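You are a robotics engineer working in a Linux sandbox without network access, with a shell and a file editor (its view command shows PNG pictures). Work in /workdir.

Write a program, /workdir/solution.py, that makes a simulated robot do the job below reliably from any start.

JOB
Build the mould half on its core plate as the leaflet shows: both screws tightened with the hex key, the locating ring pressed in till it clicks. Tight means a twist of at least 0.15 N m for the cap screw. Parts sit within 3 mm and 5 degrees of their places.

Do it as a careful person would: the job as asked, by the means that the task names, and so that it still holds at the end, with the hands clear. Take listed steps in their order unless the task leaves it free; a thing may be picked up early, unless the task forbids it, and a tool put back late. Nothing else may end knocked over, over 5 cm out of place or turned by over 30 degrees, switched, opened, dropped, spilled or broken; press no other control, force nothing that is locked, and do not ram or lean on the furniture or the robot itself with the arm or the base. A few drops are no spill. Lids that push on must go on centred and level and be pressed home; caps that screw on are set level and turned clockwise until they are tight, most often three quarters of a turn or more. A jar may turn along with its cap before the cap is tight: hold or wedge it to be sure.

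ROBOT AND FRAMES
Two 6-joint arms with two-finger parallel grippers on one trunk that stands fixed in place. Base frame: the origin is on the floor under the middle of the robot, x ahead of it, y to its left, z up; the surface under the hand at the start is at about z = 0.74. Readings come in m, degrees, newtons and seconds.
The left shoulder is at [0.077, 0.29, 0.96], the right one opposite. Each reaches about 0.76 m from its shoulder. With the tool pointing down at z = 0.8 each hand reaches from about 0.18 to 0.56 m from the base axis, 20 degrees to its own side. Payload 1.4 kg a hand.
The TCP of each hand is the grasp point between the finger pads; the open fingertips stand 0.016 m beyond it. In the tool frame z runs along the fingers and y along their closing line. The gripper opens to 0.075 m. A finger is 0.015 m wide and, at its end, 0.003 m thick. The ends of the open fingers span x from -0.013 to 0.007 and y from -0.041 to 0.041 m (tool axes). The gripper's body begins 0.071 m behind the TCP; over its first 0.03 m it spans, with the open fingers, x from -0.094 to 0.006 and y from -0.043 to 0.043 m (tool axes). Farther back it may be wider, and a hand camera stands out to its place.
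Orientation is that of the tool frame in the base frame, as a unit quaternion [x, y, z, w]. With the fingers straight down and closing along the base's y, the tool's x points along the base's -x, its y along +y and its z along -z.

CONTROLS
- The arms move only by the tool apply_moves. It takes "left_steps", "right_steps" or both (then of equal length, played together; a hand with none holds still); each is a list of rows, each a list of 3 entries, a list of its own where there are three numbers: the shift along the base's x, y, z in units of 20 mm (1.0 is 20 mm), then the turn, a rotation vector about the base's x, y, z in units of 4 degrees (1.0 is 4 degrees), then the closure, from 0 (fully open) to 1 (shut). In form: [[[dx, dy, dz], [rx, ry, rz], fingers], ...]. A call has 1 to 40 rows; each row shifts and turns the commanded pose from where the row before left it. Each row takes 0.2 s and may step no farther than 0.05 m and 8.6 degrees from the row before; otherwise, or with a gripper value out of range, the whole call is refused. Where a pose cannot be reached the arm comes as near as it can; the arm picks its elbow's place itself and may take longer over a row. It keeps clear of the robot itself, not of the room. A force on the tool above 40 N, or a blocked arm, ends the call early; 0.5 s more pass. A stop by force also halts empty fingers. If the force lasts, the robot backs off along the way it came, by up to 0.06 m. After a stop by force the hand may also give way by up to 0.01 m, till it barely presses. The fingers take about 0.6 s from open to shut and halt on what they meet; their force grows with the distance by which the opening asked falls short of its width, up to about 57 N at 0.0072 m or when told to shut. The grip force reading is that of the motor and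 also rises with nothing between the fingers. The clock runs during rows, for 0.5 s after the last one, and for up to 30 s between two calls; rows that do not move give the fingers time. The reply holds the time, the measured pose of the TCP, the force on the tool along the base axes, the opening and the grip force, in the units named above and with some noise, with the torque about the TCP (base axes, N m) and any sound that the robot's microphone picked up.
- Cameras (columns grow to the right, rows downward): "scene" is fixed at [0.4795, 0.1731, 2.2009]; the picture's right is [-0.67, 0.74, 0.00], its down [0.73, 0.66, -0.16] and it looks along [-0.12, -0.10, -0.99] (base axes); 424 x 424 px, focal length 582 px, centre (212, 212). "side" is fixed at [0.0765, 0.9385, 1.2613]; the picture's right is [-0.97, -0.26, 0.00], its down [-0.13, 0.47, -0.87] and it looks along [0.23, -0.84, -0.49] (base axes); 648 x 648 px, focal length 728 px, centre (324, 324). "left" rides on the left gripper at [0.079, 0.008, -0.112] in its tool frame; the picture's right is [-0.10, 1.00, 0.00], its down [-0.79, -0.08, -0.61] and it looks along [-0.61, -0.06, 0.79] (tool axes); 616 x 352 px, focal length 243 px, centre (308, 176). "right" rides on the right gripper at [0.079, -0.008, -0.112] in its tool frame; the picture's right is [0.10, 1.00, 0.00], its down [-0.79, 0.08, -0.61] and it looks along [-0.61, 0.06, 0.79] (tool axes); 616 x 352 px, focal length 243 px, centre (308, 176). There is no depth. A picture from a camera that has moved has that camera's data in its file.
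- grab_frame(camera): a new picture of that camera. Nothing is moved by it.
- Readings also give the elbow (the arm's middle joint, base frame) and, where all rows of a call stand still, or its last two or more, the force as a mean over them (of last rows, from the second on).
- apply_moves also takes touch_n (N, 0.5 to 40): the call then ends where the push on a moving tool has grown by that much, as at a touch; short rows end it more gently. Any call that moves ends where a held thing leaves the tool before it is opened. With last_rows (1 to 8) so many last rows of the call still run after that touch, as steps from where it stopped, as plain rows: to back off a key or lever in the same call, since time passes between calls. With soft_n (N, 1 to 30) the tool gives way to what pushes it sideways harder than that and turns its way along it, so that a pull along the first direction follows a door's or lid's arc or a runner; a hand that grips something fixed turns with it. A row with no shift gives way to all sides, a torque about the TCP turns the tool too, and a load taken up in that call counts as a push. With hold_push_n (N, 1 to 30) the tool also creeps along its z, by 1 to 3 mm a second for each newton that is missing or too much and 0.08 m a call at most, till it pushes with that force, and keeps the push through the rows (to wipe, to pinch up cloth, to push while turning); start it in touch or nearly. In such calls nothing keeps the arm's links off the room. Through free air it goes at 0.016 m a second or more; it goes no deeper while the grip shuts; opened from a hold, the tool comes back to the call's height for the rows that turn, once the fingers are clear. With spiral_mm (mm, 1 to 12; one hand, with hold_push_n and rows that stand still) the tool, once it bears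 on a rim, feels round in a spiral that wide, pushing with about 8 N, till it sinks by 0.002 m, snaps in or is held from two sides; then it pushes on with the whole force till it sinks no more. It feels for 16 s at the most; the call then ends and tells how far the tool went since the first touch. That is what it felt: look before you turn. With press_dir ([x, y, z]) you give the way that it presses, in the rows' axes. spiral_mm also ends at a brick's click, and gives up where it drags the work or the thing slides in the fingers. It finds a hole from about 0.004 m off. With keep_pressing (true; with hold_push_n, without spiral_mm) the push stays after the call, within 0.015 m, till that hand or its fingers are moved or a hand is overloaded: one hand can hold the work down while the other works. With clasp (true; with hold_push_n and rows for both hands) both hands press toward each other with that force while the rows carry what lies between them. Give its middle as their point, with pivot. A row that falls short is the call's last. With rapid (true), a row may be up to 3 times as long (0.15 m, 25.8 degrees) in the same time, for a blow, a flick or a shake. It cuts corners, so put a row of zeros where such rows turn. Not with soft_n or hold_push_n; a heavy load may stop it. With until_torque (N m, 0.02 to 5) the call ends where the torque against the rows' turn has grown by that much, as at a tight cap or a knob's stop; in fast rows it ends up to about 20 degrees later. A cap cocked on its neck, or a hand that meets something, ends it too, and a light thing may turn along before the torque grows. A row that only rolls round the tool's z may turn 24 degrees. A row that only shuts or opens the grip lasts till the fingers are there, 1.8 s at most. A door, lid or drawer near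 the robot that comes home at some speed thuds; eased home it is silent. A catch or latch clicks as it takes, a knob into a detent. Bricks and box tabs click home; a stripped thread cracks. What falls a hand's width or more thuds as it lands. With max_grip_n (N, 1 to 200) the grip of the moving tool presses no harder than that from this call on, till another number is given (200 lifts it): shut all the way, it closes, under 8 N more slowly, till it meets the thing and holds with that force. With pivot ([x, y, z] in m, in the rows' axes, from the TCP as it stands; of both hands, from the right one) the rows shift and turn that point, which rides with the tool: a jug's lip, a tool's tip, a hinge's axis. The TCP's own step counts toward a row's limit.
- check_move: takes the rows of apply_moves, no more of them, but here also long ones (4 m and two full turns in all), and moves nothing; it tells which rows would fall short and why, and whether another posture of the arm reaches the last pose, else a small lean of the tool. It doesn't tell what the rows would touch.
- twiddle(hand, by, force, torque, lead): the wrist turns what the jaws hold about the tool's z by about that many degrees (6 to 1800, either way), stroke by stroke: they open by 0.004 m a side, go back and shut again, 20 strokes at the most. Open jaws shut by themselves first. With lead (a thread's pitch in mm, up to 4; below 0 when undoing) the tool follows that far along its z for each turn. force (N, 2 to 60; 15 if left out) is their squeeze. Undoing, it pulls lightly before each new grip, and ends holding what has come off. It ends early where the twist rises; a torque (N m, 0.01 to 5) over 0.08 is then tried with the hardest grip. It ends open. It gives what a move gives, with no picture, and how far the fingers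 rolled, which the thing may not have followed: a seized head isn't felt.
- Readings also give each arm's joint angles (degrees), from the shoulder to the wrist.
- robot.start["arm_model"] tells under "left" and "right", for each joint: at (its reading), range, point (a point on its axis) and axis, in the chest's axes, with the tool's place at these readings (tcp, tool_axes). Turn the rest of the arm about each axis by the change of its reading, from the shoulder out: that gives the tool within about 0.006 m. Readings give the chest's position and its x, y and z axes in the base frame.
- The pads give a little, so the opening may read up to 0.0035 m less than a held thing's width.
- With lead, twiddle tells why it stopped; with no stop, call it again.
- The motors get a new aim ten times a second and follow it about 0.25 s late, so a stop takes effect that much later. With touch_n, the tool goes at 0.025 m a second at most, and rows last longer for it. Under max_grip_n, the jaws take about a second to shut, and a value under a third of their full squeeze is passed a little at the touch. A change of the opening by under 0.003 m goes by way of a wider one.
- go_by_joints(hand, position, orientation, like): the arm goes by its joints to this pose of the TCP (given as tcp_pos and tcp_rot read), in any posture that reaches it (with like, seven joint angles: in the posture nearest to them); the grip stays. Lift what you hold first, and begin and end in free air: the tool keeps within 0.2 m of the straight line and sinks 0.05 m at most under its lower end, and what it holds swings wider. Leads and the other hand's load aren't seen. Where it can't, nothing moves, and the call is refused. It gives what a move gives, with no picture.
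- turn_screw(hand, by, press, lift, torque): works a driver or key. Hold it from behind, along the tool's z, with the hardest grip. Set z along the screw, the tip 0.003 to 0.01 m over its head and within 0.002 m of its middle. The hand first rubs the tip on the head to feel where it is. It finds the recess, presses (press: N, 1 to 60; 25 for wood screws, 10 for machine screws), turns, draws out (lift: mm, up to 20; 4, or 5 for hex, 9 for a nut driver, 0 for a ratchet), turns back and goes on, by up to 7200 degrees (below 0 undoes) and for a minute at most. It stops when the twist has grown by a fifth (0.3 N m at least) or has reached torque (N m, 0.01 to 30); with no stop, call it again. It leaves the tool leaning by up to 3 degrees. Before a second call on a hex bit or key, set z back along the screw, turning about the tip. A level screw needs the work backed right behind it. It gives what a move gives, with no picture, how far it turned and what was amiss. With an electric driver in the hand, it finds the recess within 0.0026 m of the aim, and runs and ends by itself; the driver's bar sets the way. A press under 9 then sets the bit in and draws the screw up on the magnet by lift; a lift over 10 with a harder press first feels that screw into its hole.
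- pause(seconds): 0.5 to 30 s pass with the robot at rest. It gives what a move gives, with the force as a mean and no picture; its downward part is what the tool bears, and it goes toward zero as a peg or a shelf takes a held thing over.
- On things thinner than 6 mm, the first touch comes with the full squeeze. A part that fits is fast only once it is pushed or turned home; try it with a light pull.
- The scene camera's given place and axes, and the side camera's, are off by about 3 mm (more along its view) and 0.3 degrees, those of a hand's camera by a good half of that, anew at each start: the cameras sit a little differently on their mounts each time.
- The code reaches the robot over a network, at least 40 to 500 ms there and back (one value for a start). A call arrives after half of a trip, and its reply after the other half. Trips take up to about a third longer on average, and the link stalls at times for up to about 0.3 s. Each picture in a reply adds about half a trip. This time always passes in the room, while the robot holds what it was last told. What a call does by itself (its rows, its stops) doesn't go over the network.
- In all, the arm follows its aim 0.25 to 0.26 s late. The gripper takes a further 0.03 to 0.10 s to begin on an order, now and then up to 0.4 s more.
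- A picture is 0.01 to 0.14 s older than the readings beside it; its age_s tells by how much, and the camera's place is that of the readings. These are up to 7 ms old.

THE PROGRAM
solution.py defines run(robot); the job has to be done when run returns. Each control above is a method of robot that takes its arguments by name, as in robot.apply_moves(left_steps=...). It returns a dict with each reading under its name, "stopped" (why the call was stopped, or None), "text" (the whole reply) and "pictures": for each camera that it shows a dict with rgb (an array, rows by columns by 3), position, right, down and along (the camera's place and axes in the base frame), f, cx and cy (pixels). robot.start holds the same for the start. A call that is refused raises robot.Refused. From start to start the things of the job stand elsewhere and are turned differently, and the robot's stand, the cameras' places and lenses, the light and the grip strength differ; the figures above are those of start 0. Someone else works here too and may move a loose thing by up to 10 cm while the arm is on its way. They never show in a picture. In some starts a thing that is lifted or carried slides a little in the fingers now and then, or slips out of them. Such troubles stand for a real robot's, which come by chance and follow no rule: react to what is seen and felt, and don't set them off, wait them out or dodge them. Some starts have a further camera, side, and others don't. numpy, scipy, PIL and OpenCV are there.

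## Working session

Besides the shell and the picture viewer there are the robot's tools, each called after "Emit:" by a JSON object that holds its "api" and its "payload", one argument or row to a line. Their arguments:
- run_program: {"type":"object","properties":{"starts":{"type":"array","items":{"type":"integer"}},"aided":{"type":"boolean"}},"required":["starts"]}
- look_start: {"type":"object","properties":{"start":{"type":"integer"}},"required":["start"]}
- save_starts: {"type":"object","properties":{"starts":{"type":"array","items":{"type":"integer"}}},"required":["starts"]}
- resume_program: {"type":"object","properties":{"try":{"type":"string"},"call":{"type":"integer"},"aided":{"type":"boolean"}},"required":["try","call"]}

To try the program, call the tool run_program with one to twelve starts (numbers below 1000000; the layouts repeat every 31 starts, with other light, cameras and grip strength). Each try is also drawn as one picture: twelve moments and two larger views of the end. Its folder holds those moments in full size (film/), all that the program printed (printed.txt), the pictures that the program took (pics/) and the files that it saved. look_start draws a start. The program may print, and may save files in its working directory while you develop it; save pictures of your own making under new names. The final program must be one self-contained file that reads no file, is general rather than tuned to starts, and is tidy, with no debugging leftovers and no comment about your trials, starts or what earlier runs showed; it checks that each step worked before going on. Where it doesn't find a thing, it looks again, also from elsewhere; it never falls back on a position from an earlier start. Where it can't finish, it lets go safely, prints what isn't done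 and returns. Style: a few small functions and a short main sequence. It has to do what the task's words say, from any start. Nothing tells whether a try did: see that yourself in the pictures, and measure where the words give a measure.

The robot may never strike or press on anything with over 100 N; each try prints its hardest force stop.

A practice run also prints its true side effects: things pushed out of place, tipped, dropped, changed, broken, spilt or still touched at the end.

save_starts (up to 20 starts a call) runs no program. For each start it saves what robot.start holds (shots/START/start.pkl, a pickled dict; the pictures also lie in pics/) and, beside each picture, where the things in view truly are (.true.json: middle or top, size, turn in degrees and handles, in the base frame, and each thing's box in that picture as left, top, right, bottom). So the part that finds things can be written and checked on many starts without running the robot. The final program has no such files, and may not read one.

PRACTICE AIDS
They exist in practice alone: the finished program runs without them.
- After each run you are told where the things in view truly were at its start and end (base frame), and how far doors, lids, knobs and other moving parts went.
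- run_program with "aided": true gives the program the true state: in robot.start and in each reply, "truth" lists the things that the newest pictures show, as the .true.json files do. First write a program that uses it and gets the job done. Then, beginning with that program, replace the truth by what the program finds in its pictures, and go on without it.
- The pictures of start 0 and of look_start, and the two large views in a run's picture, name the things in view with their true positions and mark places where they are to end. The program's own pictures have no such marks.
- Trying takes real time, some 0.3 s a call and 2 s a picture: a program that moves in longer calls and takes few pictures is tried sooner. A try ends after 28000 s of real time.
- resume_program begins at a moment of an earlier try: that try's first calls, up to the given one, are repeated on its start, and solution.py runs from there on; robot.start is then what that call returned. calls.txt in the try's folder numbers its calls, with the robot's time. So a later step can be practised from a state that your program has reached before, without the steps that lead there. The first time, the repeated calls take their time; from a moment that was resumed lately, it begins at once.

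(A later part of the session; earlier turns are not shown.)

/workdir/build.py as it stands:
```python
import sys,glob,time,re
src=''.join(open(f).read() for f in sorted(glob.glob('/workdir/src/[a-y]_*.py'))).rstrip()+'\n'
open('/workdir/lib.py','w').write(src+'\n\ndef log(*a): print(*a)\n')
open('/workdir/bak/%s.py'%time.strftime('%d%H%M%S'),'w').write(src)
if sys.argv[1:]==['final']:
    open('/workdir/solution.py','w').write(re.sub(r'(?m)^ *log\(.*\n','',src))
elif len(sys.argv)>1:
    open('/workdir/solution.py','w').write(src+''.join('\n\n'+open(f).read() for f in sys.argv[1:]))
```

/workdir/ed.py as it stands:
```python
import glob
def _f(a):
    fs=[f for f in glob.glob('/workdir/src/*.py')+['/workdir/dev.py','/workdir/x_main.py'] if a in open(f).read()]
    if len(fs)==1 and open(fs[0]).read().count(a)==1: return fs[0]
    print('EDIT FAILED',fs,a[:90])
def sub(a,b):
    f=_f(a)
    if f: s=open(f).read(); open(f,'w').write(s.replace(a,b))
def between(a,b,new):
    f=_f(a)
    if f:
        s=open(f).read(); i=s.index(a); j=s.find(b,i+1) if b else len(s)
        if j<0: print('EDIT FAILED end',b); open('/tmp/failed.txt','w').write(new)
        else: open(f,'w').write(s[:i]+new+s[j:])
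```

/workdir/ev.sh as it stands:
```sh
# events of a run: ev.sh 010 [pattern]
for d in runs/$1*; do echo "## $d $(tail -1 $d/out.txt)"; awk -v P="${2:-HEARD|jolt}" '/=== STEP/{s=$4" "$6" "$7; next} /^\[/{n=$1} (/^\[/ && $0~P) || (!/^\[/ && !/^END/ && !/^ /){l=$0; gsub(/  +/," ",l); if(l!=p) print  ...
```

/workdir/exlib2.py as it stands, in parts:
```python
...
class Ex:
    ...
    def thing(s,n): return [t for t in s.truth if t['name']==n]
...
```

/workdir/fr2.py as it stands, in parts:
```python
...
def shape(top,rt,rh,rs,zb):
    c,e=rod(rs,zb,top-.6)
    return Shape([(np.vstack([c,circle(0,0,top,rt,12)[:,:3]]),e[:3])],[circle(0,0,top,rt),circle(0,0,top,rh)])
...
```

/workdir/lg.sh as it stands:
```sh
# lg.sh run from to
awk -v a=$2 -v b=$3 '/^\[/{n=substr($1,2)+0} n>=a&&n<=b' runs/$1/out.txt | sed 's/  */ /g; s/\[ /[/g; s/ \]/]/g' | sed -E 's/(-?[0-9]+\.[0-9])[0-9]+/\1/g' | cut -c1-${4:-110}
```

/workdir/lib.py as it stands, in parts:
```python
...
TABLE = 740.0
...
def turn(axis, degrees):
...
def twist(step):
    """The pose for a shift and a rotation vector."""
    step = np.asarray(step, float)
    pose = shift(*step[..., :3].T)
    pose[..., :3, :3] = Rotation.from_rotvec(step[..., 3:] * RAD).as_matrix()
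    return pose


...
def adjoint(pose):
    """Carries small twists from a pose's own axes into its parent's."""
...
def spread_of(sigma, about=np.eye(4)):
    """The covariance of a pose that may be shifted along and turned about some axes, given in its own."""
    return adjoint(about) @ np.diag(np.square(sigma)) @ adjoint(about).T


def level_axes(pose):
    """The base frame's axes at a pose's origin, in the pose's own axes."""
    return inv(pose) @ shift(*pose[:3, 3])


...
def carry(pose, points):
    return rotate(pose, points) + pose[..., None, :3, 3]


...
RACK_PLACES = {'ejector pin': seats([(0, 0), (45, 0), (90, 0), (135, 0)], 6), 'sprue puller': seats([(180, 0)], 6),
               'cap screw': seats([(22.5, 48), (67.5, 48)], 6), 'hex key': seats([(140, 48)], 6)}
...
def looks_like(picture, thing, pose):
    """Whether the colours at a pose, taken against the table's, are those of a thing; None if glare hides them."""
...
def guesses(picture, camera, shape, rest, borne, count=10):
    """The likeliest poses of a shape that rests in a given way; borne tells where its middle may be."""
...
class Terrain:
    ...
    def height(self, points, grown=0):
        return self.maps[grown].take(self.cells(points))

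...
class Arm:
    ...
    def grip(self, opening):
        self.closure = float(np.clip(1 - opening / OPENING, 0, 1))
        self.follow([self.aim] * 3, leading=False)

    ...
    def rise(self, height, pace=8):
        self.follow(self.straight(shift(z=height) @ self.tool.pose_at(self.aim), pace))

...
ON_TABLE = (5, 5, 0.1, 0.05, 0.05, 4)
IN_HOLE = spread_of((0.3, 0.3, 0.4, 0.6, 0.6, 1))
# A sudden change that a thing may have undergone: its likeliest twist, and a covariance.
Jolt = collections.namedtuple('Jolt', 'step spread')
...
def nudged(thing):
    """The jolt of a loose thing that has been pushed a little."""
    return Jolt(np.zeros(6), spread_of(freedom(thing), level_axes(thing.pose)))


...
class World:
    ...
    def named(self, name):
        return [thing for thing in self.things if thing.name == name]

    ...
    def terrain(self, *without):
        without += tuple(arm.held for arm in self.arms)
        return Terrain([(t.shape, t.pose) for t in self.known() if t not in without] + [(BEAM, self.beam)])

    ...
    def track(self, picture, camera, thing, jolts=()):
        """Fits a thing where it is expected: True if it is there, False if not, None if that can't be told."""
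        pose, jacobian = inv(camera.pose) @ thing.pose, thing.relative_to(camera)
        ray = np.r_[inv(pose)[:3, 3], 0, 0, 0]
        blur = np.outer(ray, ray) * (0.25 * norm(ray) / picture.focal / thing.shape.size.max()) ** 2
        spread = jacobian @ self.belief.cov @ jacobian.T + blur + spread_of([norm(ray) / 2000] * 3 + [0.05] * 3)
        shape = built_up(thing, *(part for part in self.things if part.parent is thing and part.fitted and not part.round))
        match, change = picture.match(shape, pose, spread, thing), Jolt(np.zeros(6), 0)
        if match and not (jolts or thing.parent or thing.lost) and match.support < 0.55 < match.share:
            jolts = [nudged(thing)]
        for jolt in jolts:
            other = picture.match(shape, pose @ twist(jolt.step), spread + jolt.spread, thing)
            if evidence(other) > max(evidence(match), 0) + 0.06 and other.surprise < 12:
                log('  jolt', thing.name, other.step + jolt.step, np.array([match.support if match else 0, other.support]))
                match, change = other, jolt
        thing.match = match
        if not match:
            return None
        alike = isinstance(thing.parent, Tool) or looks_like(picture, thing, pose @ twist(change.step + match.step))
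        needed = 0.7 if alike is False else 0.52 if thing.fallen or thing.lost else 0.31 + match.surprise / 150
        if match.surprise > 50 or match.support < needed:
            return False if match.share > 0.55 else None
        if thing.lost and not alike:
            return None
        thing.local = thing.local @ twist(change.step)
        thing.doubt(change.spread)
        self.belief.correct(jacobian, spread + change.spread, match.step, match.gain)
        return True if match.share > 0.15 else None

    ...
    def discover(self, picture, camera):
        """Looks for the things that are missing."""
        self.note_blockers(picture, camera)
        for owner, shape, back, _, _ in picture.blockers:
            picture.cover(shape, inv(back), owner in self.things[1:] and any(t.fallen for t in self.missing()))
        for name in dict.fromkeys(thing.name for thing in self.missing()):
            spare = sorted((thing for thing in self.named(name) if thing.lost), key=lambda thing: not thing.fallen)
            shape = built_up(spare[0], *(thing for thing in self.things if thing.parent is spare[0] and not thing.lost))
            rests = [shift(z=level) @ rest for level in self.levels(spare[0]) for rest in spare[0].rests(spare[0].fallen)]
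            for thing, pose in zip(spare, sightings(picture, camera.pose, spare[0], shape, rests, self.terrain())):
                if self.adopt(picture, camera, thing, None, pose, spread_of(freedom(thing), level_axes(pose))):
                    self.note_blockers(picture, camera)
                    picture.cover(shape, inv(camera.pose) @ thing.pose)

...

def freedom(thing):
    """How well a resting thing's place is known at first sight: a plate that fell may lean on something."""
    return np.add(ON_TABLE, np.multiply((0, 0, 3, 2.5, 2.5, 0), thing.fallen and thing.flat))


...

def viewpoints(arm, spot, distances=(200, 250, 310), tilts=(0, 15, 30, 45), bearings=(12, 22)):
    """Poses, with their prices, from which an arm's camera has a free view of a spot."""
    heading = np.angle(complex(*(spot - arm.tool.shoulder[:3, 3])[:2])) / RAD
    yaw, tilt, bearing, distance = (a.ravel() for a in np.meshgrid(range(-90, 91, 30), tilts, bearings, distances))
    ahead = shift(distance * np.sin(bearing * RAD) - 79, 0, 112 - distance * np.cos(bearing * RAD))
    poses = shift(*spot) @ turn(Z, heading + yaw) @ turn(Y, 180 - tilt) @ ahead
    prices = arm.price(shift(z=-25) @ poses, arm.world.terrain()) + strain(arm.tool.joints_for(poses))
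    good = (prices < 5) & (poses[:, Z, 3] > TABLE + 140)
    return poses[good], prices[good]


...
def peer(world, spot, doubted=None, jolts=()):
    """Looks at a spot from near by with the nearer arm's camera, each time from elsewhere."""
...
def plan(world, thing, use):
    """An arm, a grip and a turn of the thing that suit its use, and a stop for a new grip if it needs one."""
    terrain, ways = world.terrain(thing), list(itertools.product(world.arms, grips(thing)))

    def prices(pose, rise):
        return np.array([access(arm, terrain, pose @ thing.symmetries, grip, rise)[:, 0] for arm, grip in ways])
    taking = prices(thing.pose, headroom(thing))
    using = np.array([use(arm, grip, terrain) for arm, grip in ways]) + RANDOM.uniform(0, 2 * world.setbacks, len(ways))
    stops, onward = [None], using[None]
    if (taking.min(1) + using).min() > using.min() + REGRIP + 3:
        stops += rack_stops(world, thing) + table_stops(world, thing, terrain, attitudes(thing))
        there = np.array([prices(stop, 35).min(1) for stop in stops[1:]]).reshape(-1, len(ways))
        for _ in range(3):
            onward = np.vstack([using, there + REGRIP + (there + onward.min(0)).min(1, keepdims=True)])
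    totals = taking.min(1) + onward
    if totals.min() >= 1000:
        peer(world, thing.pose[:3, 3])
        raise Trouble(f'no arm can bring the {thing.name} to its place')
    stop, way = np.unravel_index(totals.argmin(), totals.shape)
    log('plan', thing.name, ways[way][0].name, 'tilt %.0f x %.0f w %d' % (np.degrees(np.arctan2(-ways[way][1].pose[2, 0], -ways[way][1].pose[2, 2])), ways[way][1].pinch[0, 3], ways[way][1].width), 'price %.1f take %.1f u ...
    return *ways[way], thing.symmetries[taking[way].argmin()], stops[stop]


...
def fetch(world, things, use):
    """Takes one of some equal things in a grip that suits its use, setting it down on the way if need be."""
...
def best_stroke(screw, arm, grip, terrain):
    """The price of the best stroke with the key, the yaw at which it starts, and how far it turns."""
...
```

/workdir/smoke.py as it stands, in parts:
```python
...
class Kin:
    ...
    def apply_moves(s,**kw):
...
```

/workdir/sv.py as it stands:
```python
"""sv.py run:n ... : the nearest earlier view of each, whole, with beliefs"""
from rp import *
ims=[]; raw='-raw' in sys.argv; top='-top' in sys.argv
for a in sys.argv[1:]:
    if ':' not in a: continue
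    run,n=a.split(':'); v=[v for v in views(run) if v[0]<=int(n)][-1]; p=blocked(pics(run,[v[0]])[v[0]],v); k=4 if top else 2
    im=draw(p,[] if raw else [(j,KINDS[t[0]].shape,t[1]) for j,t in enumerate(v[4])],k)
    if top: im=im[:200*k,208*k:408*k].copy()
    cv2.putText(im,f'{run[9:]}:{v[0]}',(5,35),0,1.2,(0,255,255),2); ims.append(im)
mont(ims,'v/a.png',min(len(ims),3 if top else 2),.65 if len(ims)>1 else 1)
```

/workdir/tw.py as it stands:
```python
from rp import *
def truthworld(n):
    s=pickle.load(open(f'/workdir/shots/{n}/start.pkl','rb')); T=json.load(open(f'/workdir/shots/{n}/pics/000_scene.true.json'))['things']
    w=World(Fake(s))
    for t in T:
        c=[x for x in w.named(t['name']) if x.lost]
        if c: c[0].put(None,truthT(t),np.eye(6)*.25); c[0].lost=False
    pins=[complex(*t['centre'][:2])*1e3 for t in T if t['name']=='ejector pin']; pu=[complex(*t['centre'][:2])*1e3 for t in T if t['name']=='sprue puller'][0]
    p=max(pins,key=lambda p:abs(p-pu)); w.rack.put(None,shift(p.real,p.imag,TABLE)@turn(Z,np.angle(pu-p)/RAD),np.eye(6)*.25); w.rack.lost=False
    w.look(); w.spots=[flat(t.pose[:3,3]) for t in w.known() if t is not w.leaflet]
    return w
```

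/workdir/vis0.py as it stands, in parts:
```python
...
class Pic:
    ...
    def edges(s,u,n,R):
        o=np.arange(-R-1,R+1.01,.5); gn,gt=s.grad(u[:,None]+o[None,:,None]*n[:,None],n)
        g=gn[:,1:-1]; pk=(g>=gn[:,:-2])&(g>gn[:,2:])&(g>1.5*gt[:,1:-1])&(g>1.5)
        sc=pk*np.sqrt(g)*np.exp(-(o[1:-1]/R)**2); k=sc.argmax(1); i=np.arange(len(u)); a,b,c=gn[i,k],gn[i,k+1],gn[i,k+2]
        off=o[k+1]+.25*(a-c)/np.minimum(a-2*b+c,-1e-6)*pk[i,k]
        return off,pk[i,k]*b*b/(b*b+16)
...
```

```bash
cd /workdir && grep -A2 SLIP runs/0*/out.txt | grep -E "SLIP|slipped" | sed 's/runs.//; s/.out.txt.//; s/stopped in//; s/(left hand).*//; s/(right hand).*//; s/  */ /g' | cut -c1-80 | paste - - | sed -E 's/\t0[0-9]+_start[0-9]+/ /; s/slipped out.*//; s/(\.[0-9])[0-9]+/\1/g'; cat x_a.py | head -30; cat x_short.py; ls runs | cut -c1-3 | uniq -c | tr '\n' ' '
```

```text
011_start12[62] SLIP [428.6 437.6 768.8] row 6  the spacer block 
011_start12[1944] SLIP [495.5 -1.8 856.8] row 19  the hex key 
011_start23[134] SLIP [565.5 65.3 849.4 ] row 10  the clamp plate 
011_start5[62] SLIP [457.3 243.0 855.7] row 7  the spacer block 
014_start12[376] SLIP [567.5 361.8 853.4] row 10  the ejector plate 
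014_start26[108] SLIP [ 404.3 -249.1 855.6] row 8  the core insert 
015_start18[1150] SLIP [ 325.2 -284.3 766.8] row 6  the locating ring 
016_start63[147] SLIP [351.0 186.0 852.1] row 9  the support plate 
016_start67[341] SLIP [532.0 209.4 848.2] row 9  the spacer block 
016_start67[981] SLIP [522.2 -62.1 767.5] row 6  the locating ring 
016_start77[122] SLIP [445.6 125.0 875.6] row 8  the support plate 
018_start85[446] SLIP [409.0 172.1 868.8] row 9  the clamp plate 
018_start86[1115] SLIP [285.6 6.6 860.0] row 7  the locating ring 
ORDER=['core insert','support plate','return spring','pin retainer','sprue puller','ejector pin','ejector plate','spacer block','clamp plate','cap screw','locating ring']
@devrun
def run(robot):
    w=World(robot)
    w.look()
    for a in w.arms: a.park()
    w.look()
    for a in w.arms:
        calibrate(a,w.core.pose[:3,3]+(0,0,20))
        survey(a)
    log('missing',[t.name for t in w.missing()])
    for name in ORDER[:10]:
        for t,seat in zip(w.named(name),KINDS[name].seats):
            while t.parent is not w.core:
                arm,g,sym,stop=plan(w,t,w.core.pose@seat)
                take(arm,t,g,sym)
                if stop is None: fit(arm,w.core,seat)
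                else: set_down(arm,stop)
STACK = ('spacer block', 'clamp plate', 'cap screw')
      1 003       1 004       4 005       2 006      10 007       2 008       3 009      10 010      12 011       1 012       3 013      12 014      12 015      12 016       4 017      12 018 
```

```bash
cd /workdir && grep -n "freedom" src/*.py | cut -c1-60; python - <<'E'
from ed import *
sub('''IN_HOLE = spread_of(''','''LEANING = (5, 5, 3, 2.5, 2.5, 4)
IN_HOLE = spread_of(''')
sub('''    return Jolt(np.zeros(6), spread_of(freedom(thing), level_axes(thing.pose)))''','''    return Jolt(np.zeros(6), freedom(thing, thing.pose))''')
sub('''pose, spread_of(freedom(thing), level_axes(pose))):''','''pose, freedom(thing, pose)):''')
between('''def freedom(thing):''','''def viewpoints''','''def freedom(thing, pose):
    """The covariance of a resting thing's pose at first sight; a plate may lean on something."""
    return spread_of(LEANING if thing.flat and pose[Z, Z] < 0.9998 else ON_TABLE, level_axes(pose))


def sightings(picture, camera, thing, shape, rests, terrain):
    """The poses at which a picture shows such a thing at rest, the clearest first."""
    found, sigma = [], np.array(LEANING if thing.fallen and thing.flat else ON_TABLE)
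    for rest in rests:
        axes, level = level_axes(rest), TABLE + carry(rest, shape.corners)[:, Z].min()
        spread = spread_of(np.maximum(0.8 * sigma, (0, 0, 1, 0.4, 0.4, 0)), axes)
        odd = 0.05 * (level > TABLE + 1) + 0.04 * (rest[Z, Z] < 0.9 and thing.name not in RACK_PLACES)
        for pose in guesses(picture, camera, shape, rest, lambda middles: abs(terrain.height(middles) - level) < 2.5):
            match = picture.match(shape, inv(camera) @ pose, spread)
            score = match.support * match.share ** 0.3 - odd if match and match.share > 0.55 else 0
            if score > (0.42 if thing.name == 'leaflet' else 0.56):
                propped = terrain.height(carry(pose @ twist(match.step), shape.edges[:, :3])).max() > level + 2
                free = np.greater(sigma if propped else ON_TABLE, 1)
                pose = pose @ axes @ twist(adjoint(inv(axes)) @ match.step * free) @ inv(axes)
                taken = np.mean(terrain.height(carry(pose, shape.body)) > level + 2)
                if taken < 0.3 and looks_like(picture, thing, inv(camera) @ pose):
                    same_way = thing.name != 'core plate' or pose[:3, X] @ thing.pose[:3, X] > 0
                    found.append((score, pose if same_way else pose @ turn(Z, 180)))
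    poses = [pose for _, pose in sorted(found, key=lambda item: -item[0])]
    middles = [carry(pose, shape.corners).mean(0) for pose in poses]
    return [pose for i, pose in enumerate(poses) if all(norm(middles[i] - m) > 0.9 * shape.size[Y] for m in middles[:i])]


''')
sub('''    if totals.min() >= 1000:
        peer(world''','''    if totals.min() >= 1000:
        thing.lost = not thing.parent
        peer(world''')
sub('''        alike = isinstance(thing.parent, Tool) or looks_like(picture, thing, pose @ twist(change.step + match.step))
''','''        plain = isinstance(thing.parent, Tool) or shape is not thing.shape
        alike = plain or looks_like(picture, thing, pose @ twist(change.step + match.step))
''')
E
python build.py; cat rp.py | head -60
```

```text
src/g_world.py:17:    return Jolt(np.zeros(6), spread_of(fre
src/g_world.py:177:                if self.adopt(picture, ca
src/g_world.py:193:def freedom(thing):
src/g_world.py:200:    found, free = [], freedom(thing) > 1
src/g_world.py:203:        spread = spread_of(np.maximum(fre
import os; os.environ['OPENBLAS_NUM_THREADS']='1'
import lib; from lib import *; import pickle,json,time,sys,glob
from mont import mont
np.set_printoptions(precision=2,suppress=True,linewidth=190,legacy='1.25'); cv2.setNumThreads(1)
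def load(run):
    f=open(glob.glob(f'/workdir/runs/{run}/rec.pkl')[0],'rb')
    while True:
        try: yield pickle.load(f)
        except Exception: return
def draw(pic,items,k=2,g=.7,n=3000):
    im=cv2.resize((255*(pic.rgb[...,::-1]/255.)**g).astype('u1'),None,fx=k,fy=k,interpolation=cv2.INTER_CUBIC)
    for o,sh,M in items:
        E,_=pic.outline(sh,M,o,n)
        for u in (pic.trace(M,E)[0]+.5+.5j)*k: im[int(u.imag),int(u.real)]=(0,255,0)
    return im
def drawall(w,pic,cam,k=2): return draw(pic,[(t,t.shape,inv(cam.pose)@t.pose) for t in w.known()],k)
def truthT(t): return shift(t['centre'][0]*1e3,t['centre'][1]*1e3,t['foot_top_z'][0]*1e3)@turn(Z,t['yaw'])
class Fake:
    def __init__(s,start): s.start=s.cur=start
    def grab_frame(s,camera): return s.cur
def replay(run):
    L=load(run); r=Fake(next(L)[2]); w=World(r); arms={a.name:a for a in w.arms}
    for n,kw,o in L:
        if n=='grab_frame': r.cur=o; yield w,arms.get(kw['camera'])
        else:
            for a in w.arms:
                if a.name+'_steps' in kw: a.note(o); a.aim=a.tool.joints
def crop(p,sh,M,size=330,over=True,g=.6,pad=1.25):
    u=p.pixels(carry(M,sh.corners)); c=complex(u.real.max()+u.real.min(),u.imag.max()+u.imag.min())/2; k=size/(pad*max(np.ptp(u.real),np.ptp(u.imag)))
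    im=cv2.warpAffine((255*(p.rgb[...,::-1]/255.)**g).astype('u1'),np.array([[k,0,size/2-k*c.real],[0,k,size/2-k*c.imag]]),(size,size),flags=cv2.INTER_CUBIC)
    if over:
        for v in (p.trace(M,p.outline(sh,M,None,3000)[0])[0]-c)*k+size/2*(1+1j): cv2.circle(im,(round(v.real),round(v.imag)),0,(0,255,0),-1)
    return im
def pics(run,want=None):
    return {i:next(iter(o['pictures'].values())) for i,(n,kw,o) in enumerate(load(run)) if n=='grab_frame' and (want is None or i in want)}
def views(run):
    f=open(glob.glob(f'/workdir/runs/{run}/views.pkl')[0],'rb')
    while True:
        try: yield pickle.load(f)
        except Exception: return
def blocked(d,v):
    p=Picture(d)
    if v[2]: p.block('g',gripper_shape(round(v[2][0])),v[2][1],1.2)
    for j,t in enumerate(v[4]): p.block(j,KINDS[t[0]].shape,t[1],-.6)
    return p
```

```bash
cd /workdir && cat > x_drop.py <<'E'
_take = take; DROP = {}
def take(arm, thing, grip, turned):
    _take(arm, thing, grip, turned)
    if not DROP:
        r = DROP['rng'] = np.random.default_rng(int(abs(arm.world.robot.start['left_tcp_pos'][0]) * 1e4) + int(arm.world.robot.start['pictures']['scene']['f'] * 100))
        DROP['todo'] = ['core insert', 'return spring', 'locating ring', 'spacer block', *r.choice(['support plate', 'pin retainer', 'ejector plate', 'clamp plate'], 2, replace=False), *r.choice(['ejector pin', 'sprue puller', 'cap screw', 'hex key'], 1)]
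    if thing.name in DROP['todo']:
        DROP['todo'].remove(thing.name); h = DROP['rng'].uniform(1, 30)
        arm.rise(h); print('DROP', thing.name, round(thing.pose[2, 3] - TABLE))
        c = 1 - min(75, grip.width + 14) / 75; z = [0, 0, 0]
        arm.world.robot.apply_moves(**{arm.name + '_steps': [[z, z, c]] * 3}); arm.grip(0)
def tighten(world, screw):
    fetch(world, world.named('hex key'), lambda *way: best_stroke(screw, *way)[0])
E
python build.py dev.py x_drop.py x_main.py; python smoke.py 6 | cut -c1-150
```

```text
6 [] calls 610 relays 2 ['r20x0w16', 'l64x0w16', 126, 126] [('shove', 19, 2000.6921074643687, 1.783698317783232)] False
```

Emit:
{"api": "run_program", "payload": {
  "starts": [93,97,99,103,105,111,113,116],
  "aided": true
}}

```text
start 93: the program ran to its end; ended at 2424 s after 945 calls; force stops 0; side effects: none; picture: runs/019_start93/film.png
truly, at the start (base frame, m): core plate middle [0.466, 0.077, 0.787], turned 95.0 degrees; support plate middle [0.32, 0.463, 0.745], turned -77.0 degrees; pin retainer middle [0.243, 0.212, 0.746], turned -77.0 degrees; ejector plate middle [0.515, 0.346, 0.744], turned 170.0 degrees; clamp plate middle [0.355, -0.22, 0.746], turned -65.0 degrees; core insert middle [0.37, 0.152, 0.751], turned 92.0 degrees; ejector pin middle [0.452, -0.146, 0.78], turned -87.0 degrees; core insert middle [0.612, -0.23, 0.751], turned -140.0 degrees; ejector pin middle [0.454, -0.191, 0.78], turned -87.0 degrees; core insert middle [0.371, 0.017, 0.751], turned 2.0 degrees; ejector pin middle [0.456, -0.236, 0.78], turned -87.0 degrees; core insert middle [0.25, -0.232, 0.751], turned 61.0 degrees; ejector pin middle [0.458, -0.281, 0.78], turned -87.0 degrees; sprue puller middle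 [0.461, -0.326, 0.774], turned -87.0 degrees; return spring middle [0.224, 0.073, 0.753], turned -48.0 degrees; spacer block middle [0.349, 0.337, 0.771], turned 18.0 degrees
truly, at the end (base frame, m): core plate middle [0.466, 0.077, 0.787], turned 95.0 degrees; support plate middle [0.466, 0.077, 0.769], turned 95.0 degrees; pin retainer middle [0.466, 0.077, 0.806], turned -85.0 degrees; ejector plate middle [0.466, 0.077, 0.816], turned 95.0 degrees; clamp plate middle [0.467, 0.077, 0.832], turned -85.0 degrees; ejector pin middle [0.484, 0.061, 0.777], turned -116.0 degrees; core insert middle [0.484, 0.061, 0.752], turned 60.0 degrees; ejector pin middle [0.452, 0.058, 0.777], turned -130.0 degrees; core insert middle [0.481, 0.095, 0.752], turned 23.0 degrees; ejector pin middle [0.481, 0.095, 0.777], turned -130.0 degrees; ejector pin middle [0.449, 0.092, 0.777], turned -100.0 degrees; sprue puller middle [0.466, 0.077, 0.783], turned -99.0 degrees; return spring middle [0.462, 0.122, 0.787], turned -100.0 degrees; spacer block middle [0.459, 0.15, 0.795], turned -85.0 degrees; return spring middle [0.471, 0.03, 0.787], turned -92.0 degrees; spacer block middle [0.473, 0.003, 0.795], turned 96.0 degrees

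start 97: the program ran to its end; ended at 1370 s after 624 calls; force stops 0; side effects: none; picture: runs/019_start97/film.png
truly, at the start (base frame, m): core plate middle [0.414, 0.01, 0.787], turned -110.0 degrees; support plate middle [0.262, 0.319, 0.745], turned 95.0 degrees; pin retainer middle [0.385, 0.289, 0.746], turned 57.0 degrees; ejector plate middle [0.54, 0.335, 0.744], turned 164.0 degrees; clamp plate middle [0.258, 0.057, 0.746], turned -80.0 degrees; core insert middle [0.311, -0.127, 0.751], turned -83.0 degrees; ejector pin middle [0.482, -0.166, 0.78], turned -90.0 degrees; core insert middle [0.331, -0.212, 0.751], turned 108.0 degrees; ejector pin middle [0.482, -0.211, 0.78], turned -90.0 degrees; core insert middle [0.393, -0.31, 0.751], turned -105.0 degrees; ejector pin middle [0.482, -0.256, 0.78], turned -90.0 degrees; core insert middle [0.411, -0.362, 0.751], turned 135.0 degrees; ejector pin middle [0.482, -0.301, 0.78], turned -90.0 degrees; sprue puller middle [0.482, -0.346, 0.774], turned -90.0 degrees; return spring middle [0.27, 0.413, 0.753], turned 30.0 degrees; spacer block middle [0.551, 0.142, 0.771], turned -120.0 degrees
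truly, at the end (base frame, m): core plate middle [0.413, 0.01, 0.787], turned -110.0 degrees; support plate middle [0.413, 0.01, 0.769], turned -110.0 degrees; pin retainer middle [0.413, 0.01, 0.806], turned -110.0 degrees; ejector plate middle [0.413, 0.01, 0.816], turned 70.0 degrees; clamp plate middle [0.413, 0.01, 0.832], turned -110.0 degrees; core insert middle [0.404, 0.031, 0.752], turned 154.0 degrees; ejector pin middle [0.404, 0.031, 0.777], turned -9.0 degrees; core insert middle [0.434, 0.021, 0.752], turned 31.0 degrees; ejector pin middle [0.434, 0.02, 0.777], turned -20.0 degrees; core insert middle [0.392, -0.001, 0.752], turned 83.0 degrees; ejector pin middle [0.392, -0.001, 0.777], turned -51.0 degrees; core insert middle [0.422, -0.011, 0.752], turned 161.0 degrees; ejector pin middle [0.422, -0.012, 0.777], turned -66.0 degrees; sprue puller middle [0.413, 0.01, 0.783], turned -76.0 degrees; return spring middle [0.397, -0.033, 0.787], turned 66.0 degrees; spacer block middle [0.388, -0.059, 0.795], turned 70.0 degrees

start 99: the program ran to its end; ended at 1435 s after 748 calls; force stops 0; side effects: none; picture: runs/019_start99/film.png
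truly, at the start (base frame, m): core plate middle [0.546, 0.168, 0.787], turned -13.0 degrees; support plate middle [0.386, 0.354, 0.745], turned -38.0 degrees; pin retainer middle [0.514, 0.352, 0.746], turned -75.0 degrees; ejector plate middle [0.614, 0.314, 0.744], turned -81.0 degrees; clamp plate middle [0.368, 0.106, 0.746], turned -92.0 degrees; core insert middle [0.324, -0.071, 0.751], turned -52.0 degrees; ejector pin middle [0.536, -0.035, 0.78], turned -122.0 degrees; core insert middle [0.333, -0.218, 0.751], turned -179.0 degrees; ejector pin middle [0.512, -0.073, 0.78], turned -122.0 degrees; core insert middle [0.596, -0.293, 0.751], turned 27.0 degrees; ejector pin middle [0.488, -0.111, 0.78], turned -122.0 degrees; core insert middle [0.453, -0.326, 0.751], turned -159.0 degrees; ejector pin middle [0.464, -0.149, 0.78], turned -122.0 degrees; sprue puller middle [0.44, -0.187, 0.774], turned -122.0 degrees; return spring middle [0.66, 0.479, 0.753], turned -6.0 degrees; spacer block middle [0.391, 0.534, 0.771], turned 29.0 degrees
truly, at the end (base frame, m): core plate middle [0.546, 0.168, 0.787], turned -12.0 degrees; support plate middle [0.546, 0.168, 0.769], turned -13.0 degrees; pin retainer middle [0.546, 0.168, 0.806], turned -12.0 degrees; ejector plate middle [0.545, 0.168, 0.816], turned -13.0 degrees; clamp plate middle [0.546, 0.168, 0.832], turned -12.0 degrees; core insert middle [0.559, 0.149, 0.752], turned -24.0 degrees; ejector pin middle [0.566, 0.18, 0.777], turned -117.0 degrees; core insert middle [0.566, 0.18, 0.752], turned -177.0 degrees; ejector pin middle [0.559, 0.149, 0.777], turned -71.0 degrees; core insert middle [0.526, 0.156, 0.752], turned 56.0 degrees; ejector pin middle [0.533, 0.187, 0.777], turned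 -42.0 degrees; core insert middle [0.533, 0.188, 0.752], turned -31.0 degrees; ejector pin middle [0.526, 0.156, 0.777], turned -133.0 degrees; sprue puller middle [0.546, 0.168, 0.783], turned -167.0 degrees; return spring middle [0.5, 0.178, 0.787], turned 4.0 degrees; spacer block middle [0.618, 0.152, 0.795], turned 168.0 degrees

start 103: the program ran to its end; ended at 1393 s after 657 calls; force stops 0; side effects: none; picture: runs/019_start103/film.png
truly, at the start (base frame, m): core plate middle [0.56, -0.034, 0.787], turned -74.0 degrees; support plate middle [0.334, 0.222, 0.745], turned 94.0 degrees; pin retainer middle [0.641, 0.417, 0.746], turned 160.0 degrees; ejector plate middle [0.544, 0.177, 0.744], turned 125.0 degrees; clamp plate middle [0.425, 0.008, 0.746], turned -102.0 degrees; core insert middle [0.388, -0.126, 0.751], turned 157.0 degrees; ejector pin middle [0.532, -0.195, 0.78], turned -103.0 degrees; core insert middle [0.343, -0.212, 0.751], turned -100.0 degrees; ejector pin middle [0.522, -0.239, 0.78], turned -103.0 degrees; core insert middle [0.39, -0.259, 0.751], turned 178.0 degrees; ejector pin middle [0.511, -0.282, 0.78], turned -103.0 degrees; core insert middle [0.504, -0.436, 0.751], turned 161.0 degrees; ejector pin middle [0.501, -0.326, 0.78], turned -103.0 degrees; sprue puller middle [0.491, -0.37, 0.774], turned -103.0 degrees; return spring middle [0.431, 0.343, 0.753], turned -115.0 degrees; spacer block middle [0.418, 0.255, 0.771], turned 77.0 degrees
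truly, at the end (base frame, m): core plate middle [0.559, -0.033, 0.787], turned -74.0 degrees; support plate middle [0.559, -0.033, 0.769], turned 106.0 degrees; pin retainer middle [0.559, -0.034, 0.806], turned 106.0 degrees; ejector plate middle [0.559, -0.034, 0.816], turned 106.0 degrees; clamp plate middle [0.425, 0.008, 0.746], turned -102.0 degrees; core insert middle [0.579, -0.045, 0.752], turned 174.0 degrees; ejector pin middle [0.579, -0.046, 0.777], turned -39.0 degrees; core insert middle [0.57, -0.013, 0.752], turned -117.0 degrees; ejector pin middle [0.549, -0.054, 0.777], turned -110.0 degrees; core insert middle [0.539, -0.022, 0.752], turned -66.0 degrees; ejector pin middle [0.57, -0.013, 0.777], turned -132.0 degrees; core insert middle [0.549, -0.054, 0.752], turned 108.0 degrees; ejector pin middle [0.539, -0.022, 0.777], turned 20.0 degrees; sprue puller middle [0.559, -0.033, 0.783], turned -115.0 degrees; return spring middle [0.572, -0.078, 0.787], turned -87.0 degrees; spacer block middle [0.418, 0.255, 0.771], turned 77.0 degrees

start 105: the program ran to its end; ended at 1549 s after 810 calls; force stops 0; side effects: none; picture: runs/019_start105/film.png
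truly, at the start (base frame, m): core plate middle [0.509, 0.072, 0.787], turned -97.0 degrees; support plate middle [0.392, 0.267, 0.745], turned 0.0 degrees; pin retainer middle [0.344, 0.377, 0.746], turned -108.0 degrees; ejector plate middle [0.573, 0.429, 0.744], turned -129.0 degrees; clamp plate middle [0.398, 0.076, 0.746], turned -98.0 degrees; core insert middle [0.553, -0.374, 0.751], turned -57.0 degrees; ejector pin middle [0.579, -0.103, 0.78], turned -95.0 degrees; core insert middle [0.482, -0.188, 0.751], turned 165.0 degrees; ejector pin middle [0.575, -0.148, 0.78], turned -95.0 degrees; core insert middle [0.387, -0.172, 0.751], turned 74.0 degrees; ejector pin middle [0.571, -0.193, 0.78], turned -95.0 degrees; core insert middle [0.5, -0.393, 0.751], turned 164.0 degrees; ejector pin middle [0.567, -0.237, 0.78], turned -95.0 degrees; sprue puller middle [0.563, -0.282, 0.774], turned -95.0 degrees; return spring middle [0.327, -0.025, 0.753], turned 35.0 degrees; spacer block middle [0.531, 0.268, 0.771], turned 133.0 degrees
truly, at the end (base frame, m): core plate middle [0.509, 0.072, 0.787], turned -97.0 degrees; support plate middle [0.508, 0.071, 0.769], turned -97.0 degrees; pin retainer middle [0.508, 0.071, 0.806], turned 83.0 degrees; ejector plate middle [0.508, 0.072, 0.816], turned 83.0 degrees; clamp plate middle [0.508, 0.071, 0.832], turned 83.0 degrees; core insert middle [0.495, 0.091, 0.752], turned -97.0 degrees; ejector pin middle [0.495, 0.09, 0.777], turned -77.0 degrees; core insert middle [0.522, 0.053, 0.752], turned 160.0 degrees; ejector pin middle [0.526, 0.086, 0.777], turned -83.0 degrees; core insert middle [0.526, 0.086, 0.752], turned 41.0 degrees; ejector pin middle [0.49, 0.057, 0.777], turned -67.0 degrees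; core insert middle [0.491, 0.057, 0.752], turned 95.0 degrees; ejector pin middle [0.522, 0.052, 0.777], turned -52.0 degrees; sprue puller middle [0.508, 0.071, 0.783], turned -39.0 degrees; return spring middle [0.514, 0.117, 0.787], turned -136.0 degrees; spacer block middle [0.5, -0.002, 0.795], turned 83.0 degrees

start 111: the program ran to its end; ended at 1438 s after 738 calls; force stops 0; side effects: none; picture: runs/019_start111/film.png
truly, at the start (base frame, m): core plate middle [0.538, 0.079, 0.787], turned -81.0 degrees; support plate middle [0.342, 0.176, 0.745], turned 41.0 degrees; pin retainer middle [0.428, 0.447, 0.746], turned 49.0 degrees; ejector plate middle [0.595, 0.379, 0.744], turned 173.0 degrees; clamp plate middle [0.364, 0.015, 0.746], turned -12.0 degrees; core insert middle [0.542, -0.071, 0.751], turned -107.0 degrees; ejector pin middle [0.526, -0.15, 0.78], turned -89.0 degrees; core insert middle [0.435, -0.345, 0.751], turned -10.0 degrees; ejector pin middle [0.527, -0.195, 0.78], turned -89.0 degrees; core insert middle [0.337, -0.161, 0.751], turned -142.0 degrees; ejector pin middle [0.527, -0.24, 0.78], turned -89.0 degrees; core insert middle [0.428, -0.066, 0.751], turned 55.0 degrees; ejector pin middle [0.527, -0.285, 0.78], turned -89.0 degrees; sprue puller middle [0.528, -0.33, 0.774], turned -89.0 degrees; return spring middle [0.706, 0.477, 0.753], turned 45.0 degrees; spacer block middle [0.475, 0.332, 0.771], turned 79.0 degrees
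truly, at the end (base frame, m): core plate middle [0.537, 0.079, 0.787], turned -81.0 degrees; support plate middle [0.537, 0.078, 0.769], turned -81.0 degrees; pin retainer middle [0.537, 0.078, 0.806], turned -81.0 degrees; ejector plate middle [0.537, 0.079, 0.816], turned 99.0 degrees; clamp plate middle [0.537, 0.079, 0.832], turned -81.0 degrees; core insert middle [0.524, 0.059, 0.752], turned -85.0 degrees; ejector pin middle [0.556, 0.064, 0.777], turned -94.0 degrees; core insert middle [0.551, 0.098, 0.752], turned 21.0 degrees; ejector pin middle [0.524, 0.059, 0.777], turned -112.0 degrees; core insert middle [0.556, 0.065, 0.752], turned -169.0 degrees; ejector pin middle [0.55, 0.098, 0.777], turned -113.0 degrees; core insert middle [0.519, 0.093, 0.752], turned 139.0 degrees; ejector pin middle [0.519, 0.093, 0.777], turned -95.0 degrees; return spring middle [0.545, 0.033, 0.787], turned -33.0 degrees; spacer block middle [0.549, 0.006, 0.795], turned 99.0 degrees; return spring middle [0.53, 0.124, 0.787], turned 157.0 degrees

start 113: the program ran to its end; ended at 3342 s after 1683 calls; force stops 0; side effects: mh insert0 on the floor; picture: runs/019_start113/film.png
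truly, at the start (base frame, m): core plate middle [0.544, -0.034, 0.787], turned -102.0 degrees; support plate middle [0.407, 0.154, 0.745], turned 21.0 degrees; pin retainer middle [0.389, 0.285, 0.746], turned 169.0 degrees; ejector plate middle [0.556, 0.223, 0.744], turned 126.0 degrees; clamp plate middle [0.4, -0.054, 0.746], turned 109.0 degrees; core insert middle [0.317, -0.479, 0.751], turned -13.0 degrees; ejector pin middle [0.506, -0.22, 0.78], turned -93.0 degrees; core insert middle [0.779, -0.278, 0.751], turned -177.0 degrees; ejector pin middle [0.503, -0.265, 0.78], turned -93.0 degrees; core insert middle [0.381, -0.197, 0.751], turned 95.0 degrees; ejector pin middle [0.5, -0.31, 0.78], turned -93.0 degrees; core insert middle [0.347, -0.275, 0.751], turned 138.0 degrees; ejector pin middle [0.498, -0.355, 0.78], turned -93.0 degrees; sprue puller middle [0.495, -0.4, 0.774], turned -93.0 degrees; return spring middle [0.316, 0.025, 0.753], turned 7.0 degrees; spacer block middle [0.679, 0.398, 0.771], turned 57.0 degrees
truly, at the end (base frame, m): core plate middle [0.544, -0.034, 0.787], turned -102.0 degrees; support plate middle [0.407, 0.154, 0.745], turned 21.0 degrees; pin retainer middle [0.389, 0.285, 0.746], turned 169.0 degrees; ejector plate middle [0.556, 0.223, 0.744], turned 126.0 degrees; clamp plate middle [0.4, -0.054, 0.746], turned 109.0 degrees; core insert middle [0.145, -0.418, 0.011], turned 106.0 degrees; ejector pin middle [0.506, -0.22, 0.78], turned -93.0 degrees; core insert middle [0.563, -0.021, 0.752], turned -165.0 degrees; ejector pin middle [0.503, -0.265, 0.78], turned -93.0 degrees; core insert middle [0.532, -0.014, 0.752], turned 36.0 degrees; ejector pin middle [0.5, -0.31, 0.78], turned -93.0 degrees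; core insert middle [0.525, -0.047, 0.752], turned -94.0 degrees; ejector pin middle [0.498, -0.355, 0.78], turned -93.0 degrees; sprue puller middle [0.495, -0.4, 0.774], turned -93.0 degrees; return spring middle [0.316, 0.025, 0.753], turned 7.0 degrees; spacer block middle [0.679, 0.398, 0.771], turned 57.0 degrees

start 116: the program ran to its end; ended at 1893 s after 802 calls; force stops 0; side effects: none; picture: runs/019_start116/film.png
truly, at the start (base frame, m): core plate middle [0.566, 0.059, 0.787], turned -68.0 degrees; support plate middle [0.397, 0.25, 0.745], turned -90.0 degrees; pin retainer middle [0.422, 0.053, 0.746], turned 65.0 degrees; ejector plate middle [0.764, 0.32, 0.744], turned -169.0 degrees; clamp plate middle [0.32, 0.204, 0.746], turned -94.0 degrees; core insert middle [0.352, -0.21, 0.751], turned 133.0 degrees; ejector pin middle [0.454, -0.168, 0.78], turned -83.0 degrees; core insert middle [0.385, -0.077, 0.751], turned 78.0 degrees; ejector pin middle [0.459, -0.213, 0.78], turned -83.0 degrees; core insert middle [0.405, -0.163, 0.751], turned 1.0 degrees; ejector pin middle [0.464, -0.257, 0.78], turned -83.0 degrees; core insert middle [0.349, -0.264, 0.751], turned -173.0 degrees; ejector pin middle [0.469, -0.302, 0.78], turned -83.0 degrees; sprue puller middle [0.474, -0.347, 0.774], turned -83.0 degrees; return spring middle [0.578, 0.29, 0.753], turned -99.0 degrees; spacer block middle [0.482, 0.305, 0.771], turned 39.0 degrees
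truly, at the end (base frame, m): core plate middle [0.566, 0.059, 0.787], turned -67.0 degrees; support plate middle [0.566, 0.059, 0.769], turned -67.0 degrees; pin retainer middle [0.566, 0.058, 0.806], turned 113.0 degrees; ejector plate middle [0.566, 0.059, 0.816], turned 113.0 degrees; clamp plate middle [0.566, 0.059, 0.832], turned -68.0 degrees; core insert middle [0.545, 0.068, 0.752], turned -122.0 degrees; ejector pin middle [0.557, 0.036, 0.777], turned -124.0 degrees; core insert middle [0.558, 0.037, 0.752], turned 34.0 degrees; ejector pin middle [0.574, 0.081, 0.777], turned -112.0 degrees; core insert middle [0.574, 0.08, 0.752], turned -146.0 degrees; ejector pin middle [0.544, 0.068, 0.777], turned -113.0 degrees; sprue puller middle [0.566, 0.059, 0.783], turned -113.0 degrees; return spring middle [0.548, 0.101, 0.787], turned -170.0 degrees; spacer block middle [0.538, 0.127, 0.795], turned -68.0 degrees; return spring middle [0.583, 0.017, 0.787], turned 34.0 degrees; spacer block middle [0.594, -0.01, 0.795], turned -68.0 degrees
```

```bash
cd /workdir && sh ev.sh 019 'XXX' | grep -v -E "slipped out|is built" | sed -E 's/<[^>]*> //; s/the //' | cut -c1-70 | awk '/^##/{printf "\n%s %s: ", substr($2,10), $5; next} {printf "%s; ", $0}' | cut -c1-1300; echo; grep -h -A8 DROP runs/019*/out.txt | grep " found " | awk '{print $3,$4,$(NF-3)}' | sort | uniq -c | tr '\n' ';' | sed 's/  */ /g'
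```

```text
start103 657: [62] core insert is not where it was; [76] DROP core insert 46; [236] DROP support plate 42; [343] DROP return spring 55; [428] DROP sprue puller 91; [589] DROP spacer block 44; [605] no arm can bring spacer block to its place; [647] spacer block is not where it was; [656] no arm can bring spacer block to its place; [656] Not done: fitting spacer block, fitting the spacer block, fittin; 
start105 810: [57] DROP core insert 29; [223] no arm can bring core insert to its place; [319] DROP return spring 34; [374] DROP pin retainer 31; [438] DROP ejector pin 115; [575] DROP spacer block 38; [639] DROP clamp plate 42; [774] DROP locating ring 36; 
start111 738: [50] DROP core insert 35; [179] DROP support plate 42; [188] support plate is not where it was; [232] DROP return spring 34; [321] DROP sprue puller 99; [445] DROP ejector plate 32; [481] DROP spacer block 52; [698] DROP locating ring 34; 
start113 1683: [39] DROP core insert 37; [1182] core insert cannot be found; [1682] Not done: fitting core insert, fitting the support plate, fitti; 
start116 802: [38] DROP core insert 50; [221] return spring is not where it was; [227] DROP return spring 34; [301] DROP pin retainer 26; [470] DROP ejector plate 34; [528] DROP spacer block 41; [703] DROP hex key 67; [762] DROP locating ring 53; 
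start93 945: [37] DROP core insert 50; [235] DROP return spring 32; [440] DROP ejector plate 31; [475] DROP spacer block 47; [550] DROP clamp plate 28; [576] clamp plate is not where it was; [611] DROP cap screw 131; [682] cap screw does not go in; [944] no arm can bring cap screw to its place; [944] Not done: fitting cap screw, fitting the cap screw, tightening a; 
start97 624: [40] DROP core insert 27; [157] DROP return spring 53; [210] DROP pin retainer 32; [270] DROP ejector pin 99; [372] ejector plate is not where it was; [380] DROP ejector plate 25; [414] DROP spacer block 52; [588] DROP locating ring 31; 
start99 748: [38] DROP core insert 48; [188] DROP return spring 30; [246] DROP pin retainer 26; [283] DROP sprue puller 92; [474] DROP spacer block 34; [576] DROP clamp plate 26; [705] DROP locating ring 23; 

 1 cap screw [0.89; 1 clamp plate 0.84; 2 clamp plate 1.0; 1 core insert -1.0; 2 core insert 0.1; 4 core insert 1.0; 1 core insert [0.7; 1 core insert [0.76; 2 ejector pin 1.0; 4 ejector plate 1.0; 1 hex key 1.0; 1 leaflet [715.76 738.; 4 locating ring 1.0; 1 locating ring [0.83; 3 pin retainer 1.0; 1 pin retainer [0.93; 2 return spring 0.0; 4 return spring 1.0; 1 return spring [0.89; 4 spacer block -0.0; 1 spacer block 0.0; 4 spacer block 1.0; 1 spacer block [0.81; 1 sprue puller 0.1; 2 sprue puller 1.0; 2 support plate 1.0;
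```

```bash
cd /workdir && sh lg.sh 019_start103 589 657 130 | grep -v -E "TROUBLE|Not done" | head -30; python sv.py 019_start103:605 019_start103:647 019_start103:656 019_start93:944; sh lg.sh 019_start93 611 945 120 | grep -E "plan|found|LOST|missed|not in|go in" | head -20
```

```text
[589] width 23.9 [-0.5 -0.5 -0.7 0.2 0.1 0.0]
DROP spacer block 44
[594] SLIP [443.5 171.4 797.5] None
the spacer block slipped out of the fingers
[603] found spacer block [406.8 131.4 752.] -0.0 [0.7 0.9 0.0]
[605] found spacer block [378.5 75.4 752.0] 0.0 [0.6 0.8 1.1]
no arm can bring the spacer block to its place
no arm can bring the spacer block to its place
[621] found spacer block [406.9 131.5 752.] -0.0 [0.7 1. 0.0]
no arm can bring the spacer block to its place
[633] found spacer block [373.9 78.8 752.] 0.0 [0.7 0.9 0.0]
no arm can bring the spacer block to its place
[645] found spacer block [402.8 134.0 752.] 0.0 [0.5 1. 0.9]
[645] plan spacer block right tilt -45 x 0 w 56 price 27.7 take 10.4 use 6.9 RELAY [423.8 -169.8 742.2]
[647] LOST spacer block [0.2 1. 38.5]
[647] confirm False [0.2 1. 38.5] [-0. -0. -0.0 -0. 0. 0.]
the spacer block is not where it was
[654] found spacer block [374.1 78.8 752.] 0.0 [0.7 1. 0.0]
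[656] found spacer block [376.7 78.3 752.0] -0.0 [0.6 1. 1.0]
no arm can bring the spacer block to its place
[656] === STEP 17 free_hands t=1387
[656] === STEP 18 park_arms t=1387
END calls 657 real 998 cpu 134
[617] found cap screw [290.1 -158.6 743.5] 0.0 [0.8 1. 0.4]
[617] plan cap screw right tilt 85 x 0 w 12 price 7.9 take 0.5 use 1.8 
the cap screw does not go in
[694] found cap screw [402.4 -9.0 743.5] 0.0 [0.9 0.9 0.3]
[697] plan cap screw right tilt 85 x 0 w 12 price 8.4 take 0.1 use 2.4 
the cap screw does not go in
[766] found cap screw [330.4 10.7 743.5] 0.0 [0.9 0.9 0.2]
[769] plan cap screw right tilt 85 x 0 w 12 price 8.8 take 0.1 use 2.8 
the cap screw does not go in
[838] found cap screw [428.7 -91.2 743.5] 0.0 [0.9 0.9 0.3]
[841] plan cap screw right tilt 72 x 0 w 12 price 8.0 take 1.7 use 2.0 
the cap screw does not go in
[942] found cap screw [609.6 -265.6 743.6] 0.0 [0.8 0.7 0.0]
```

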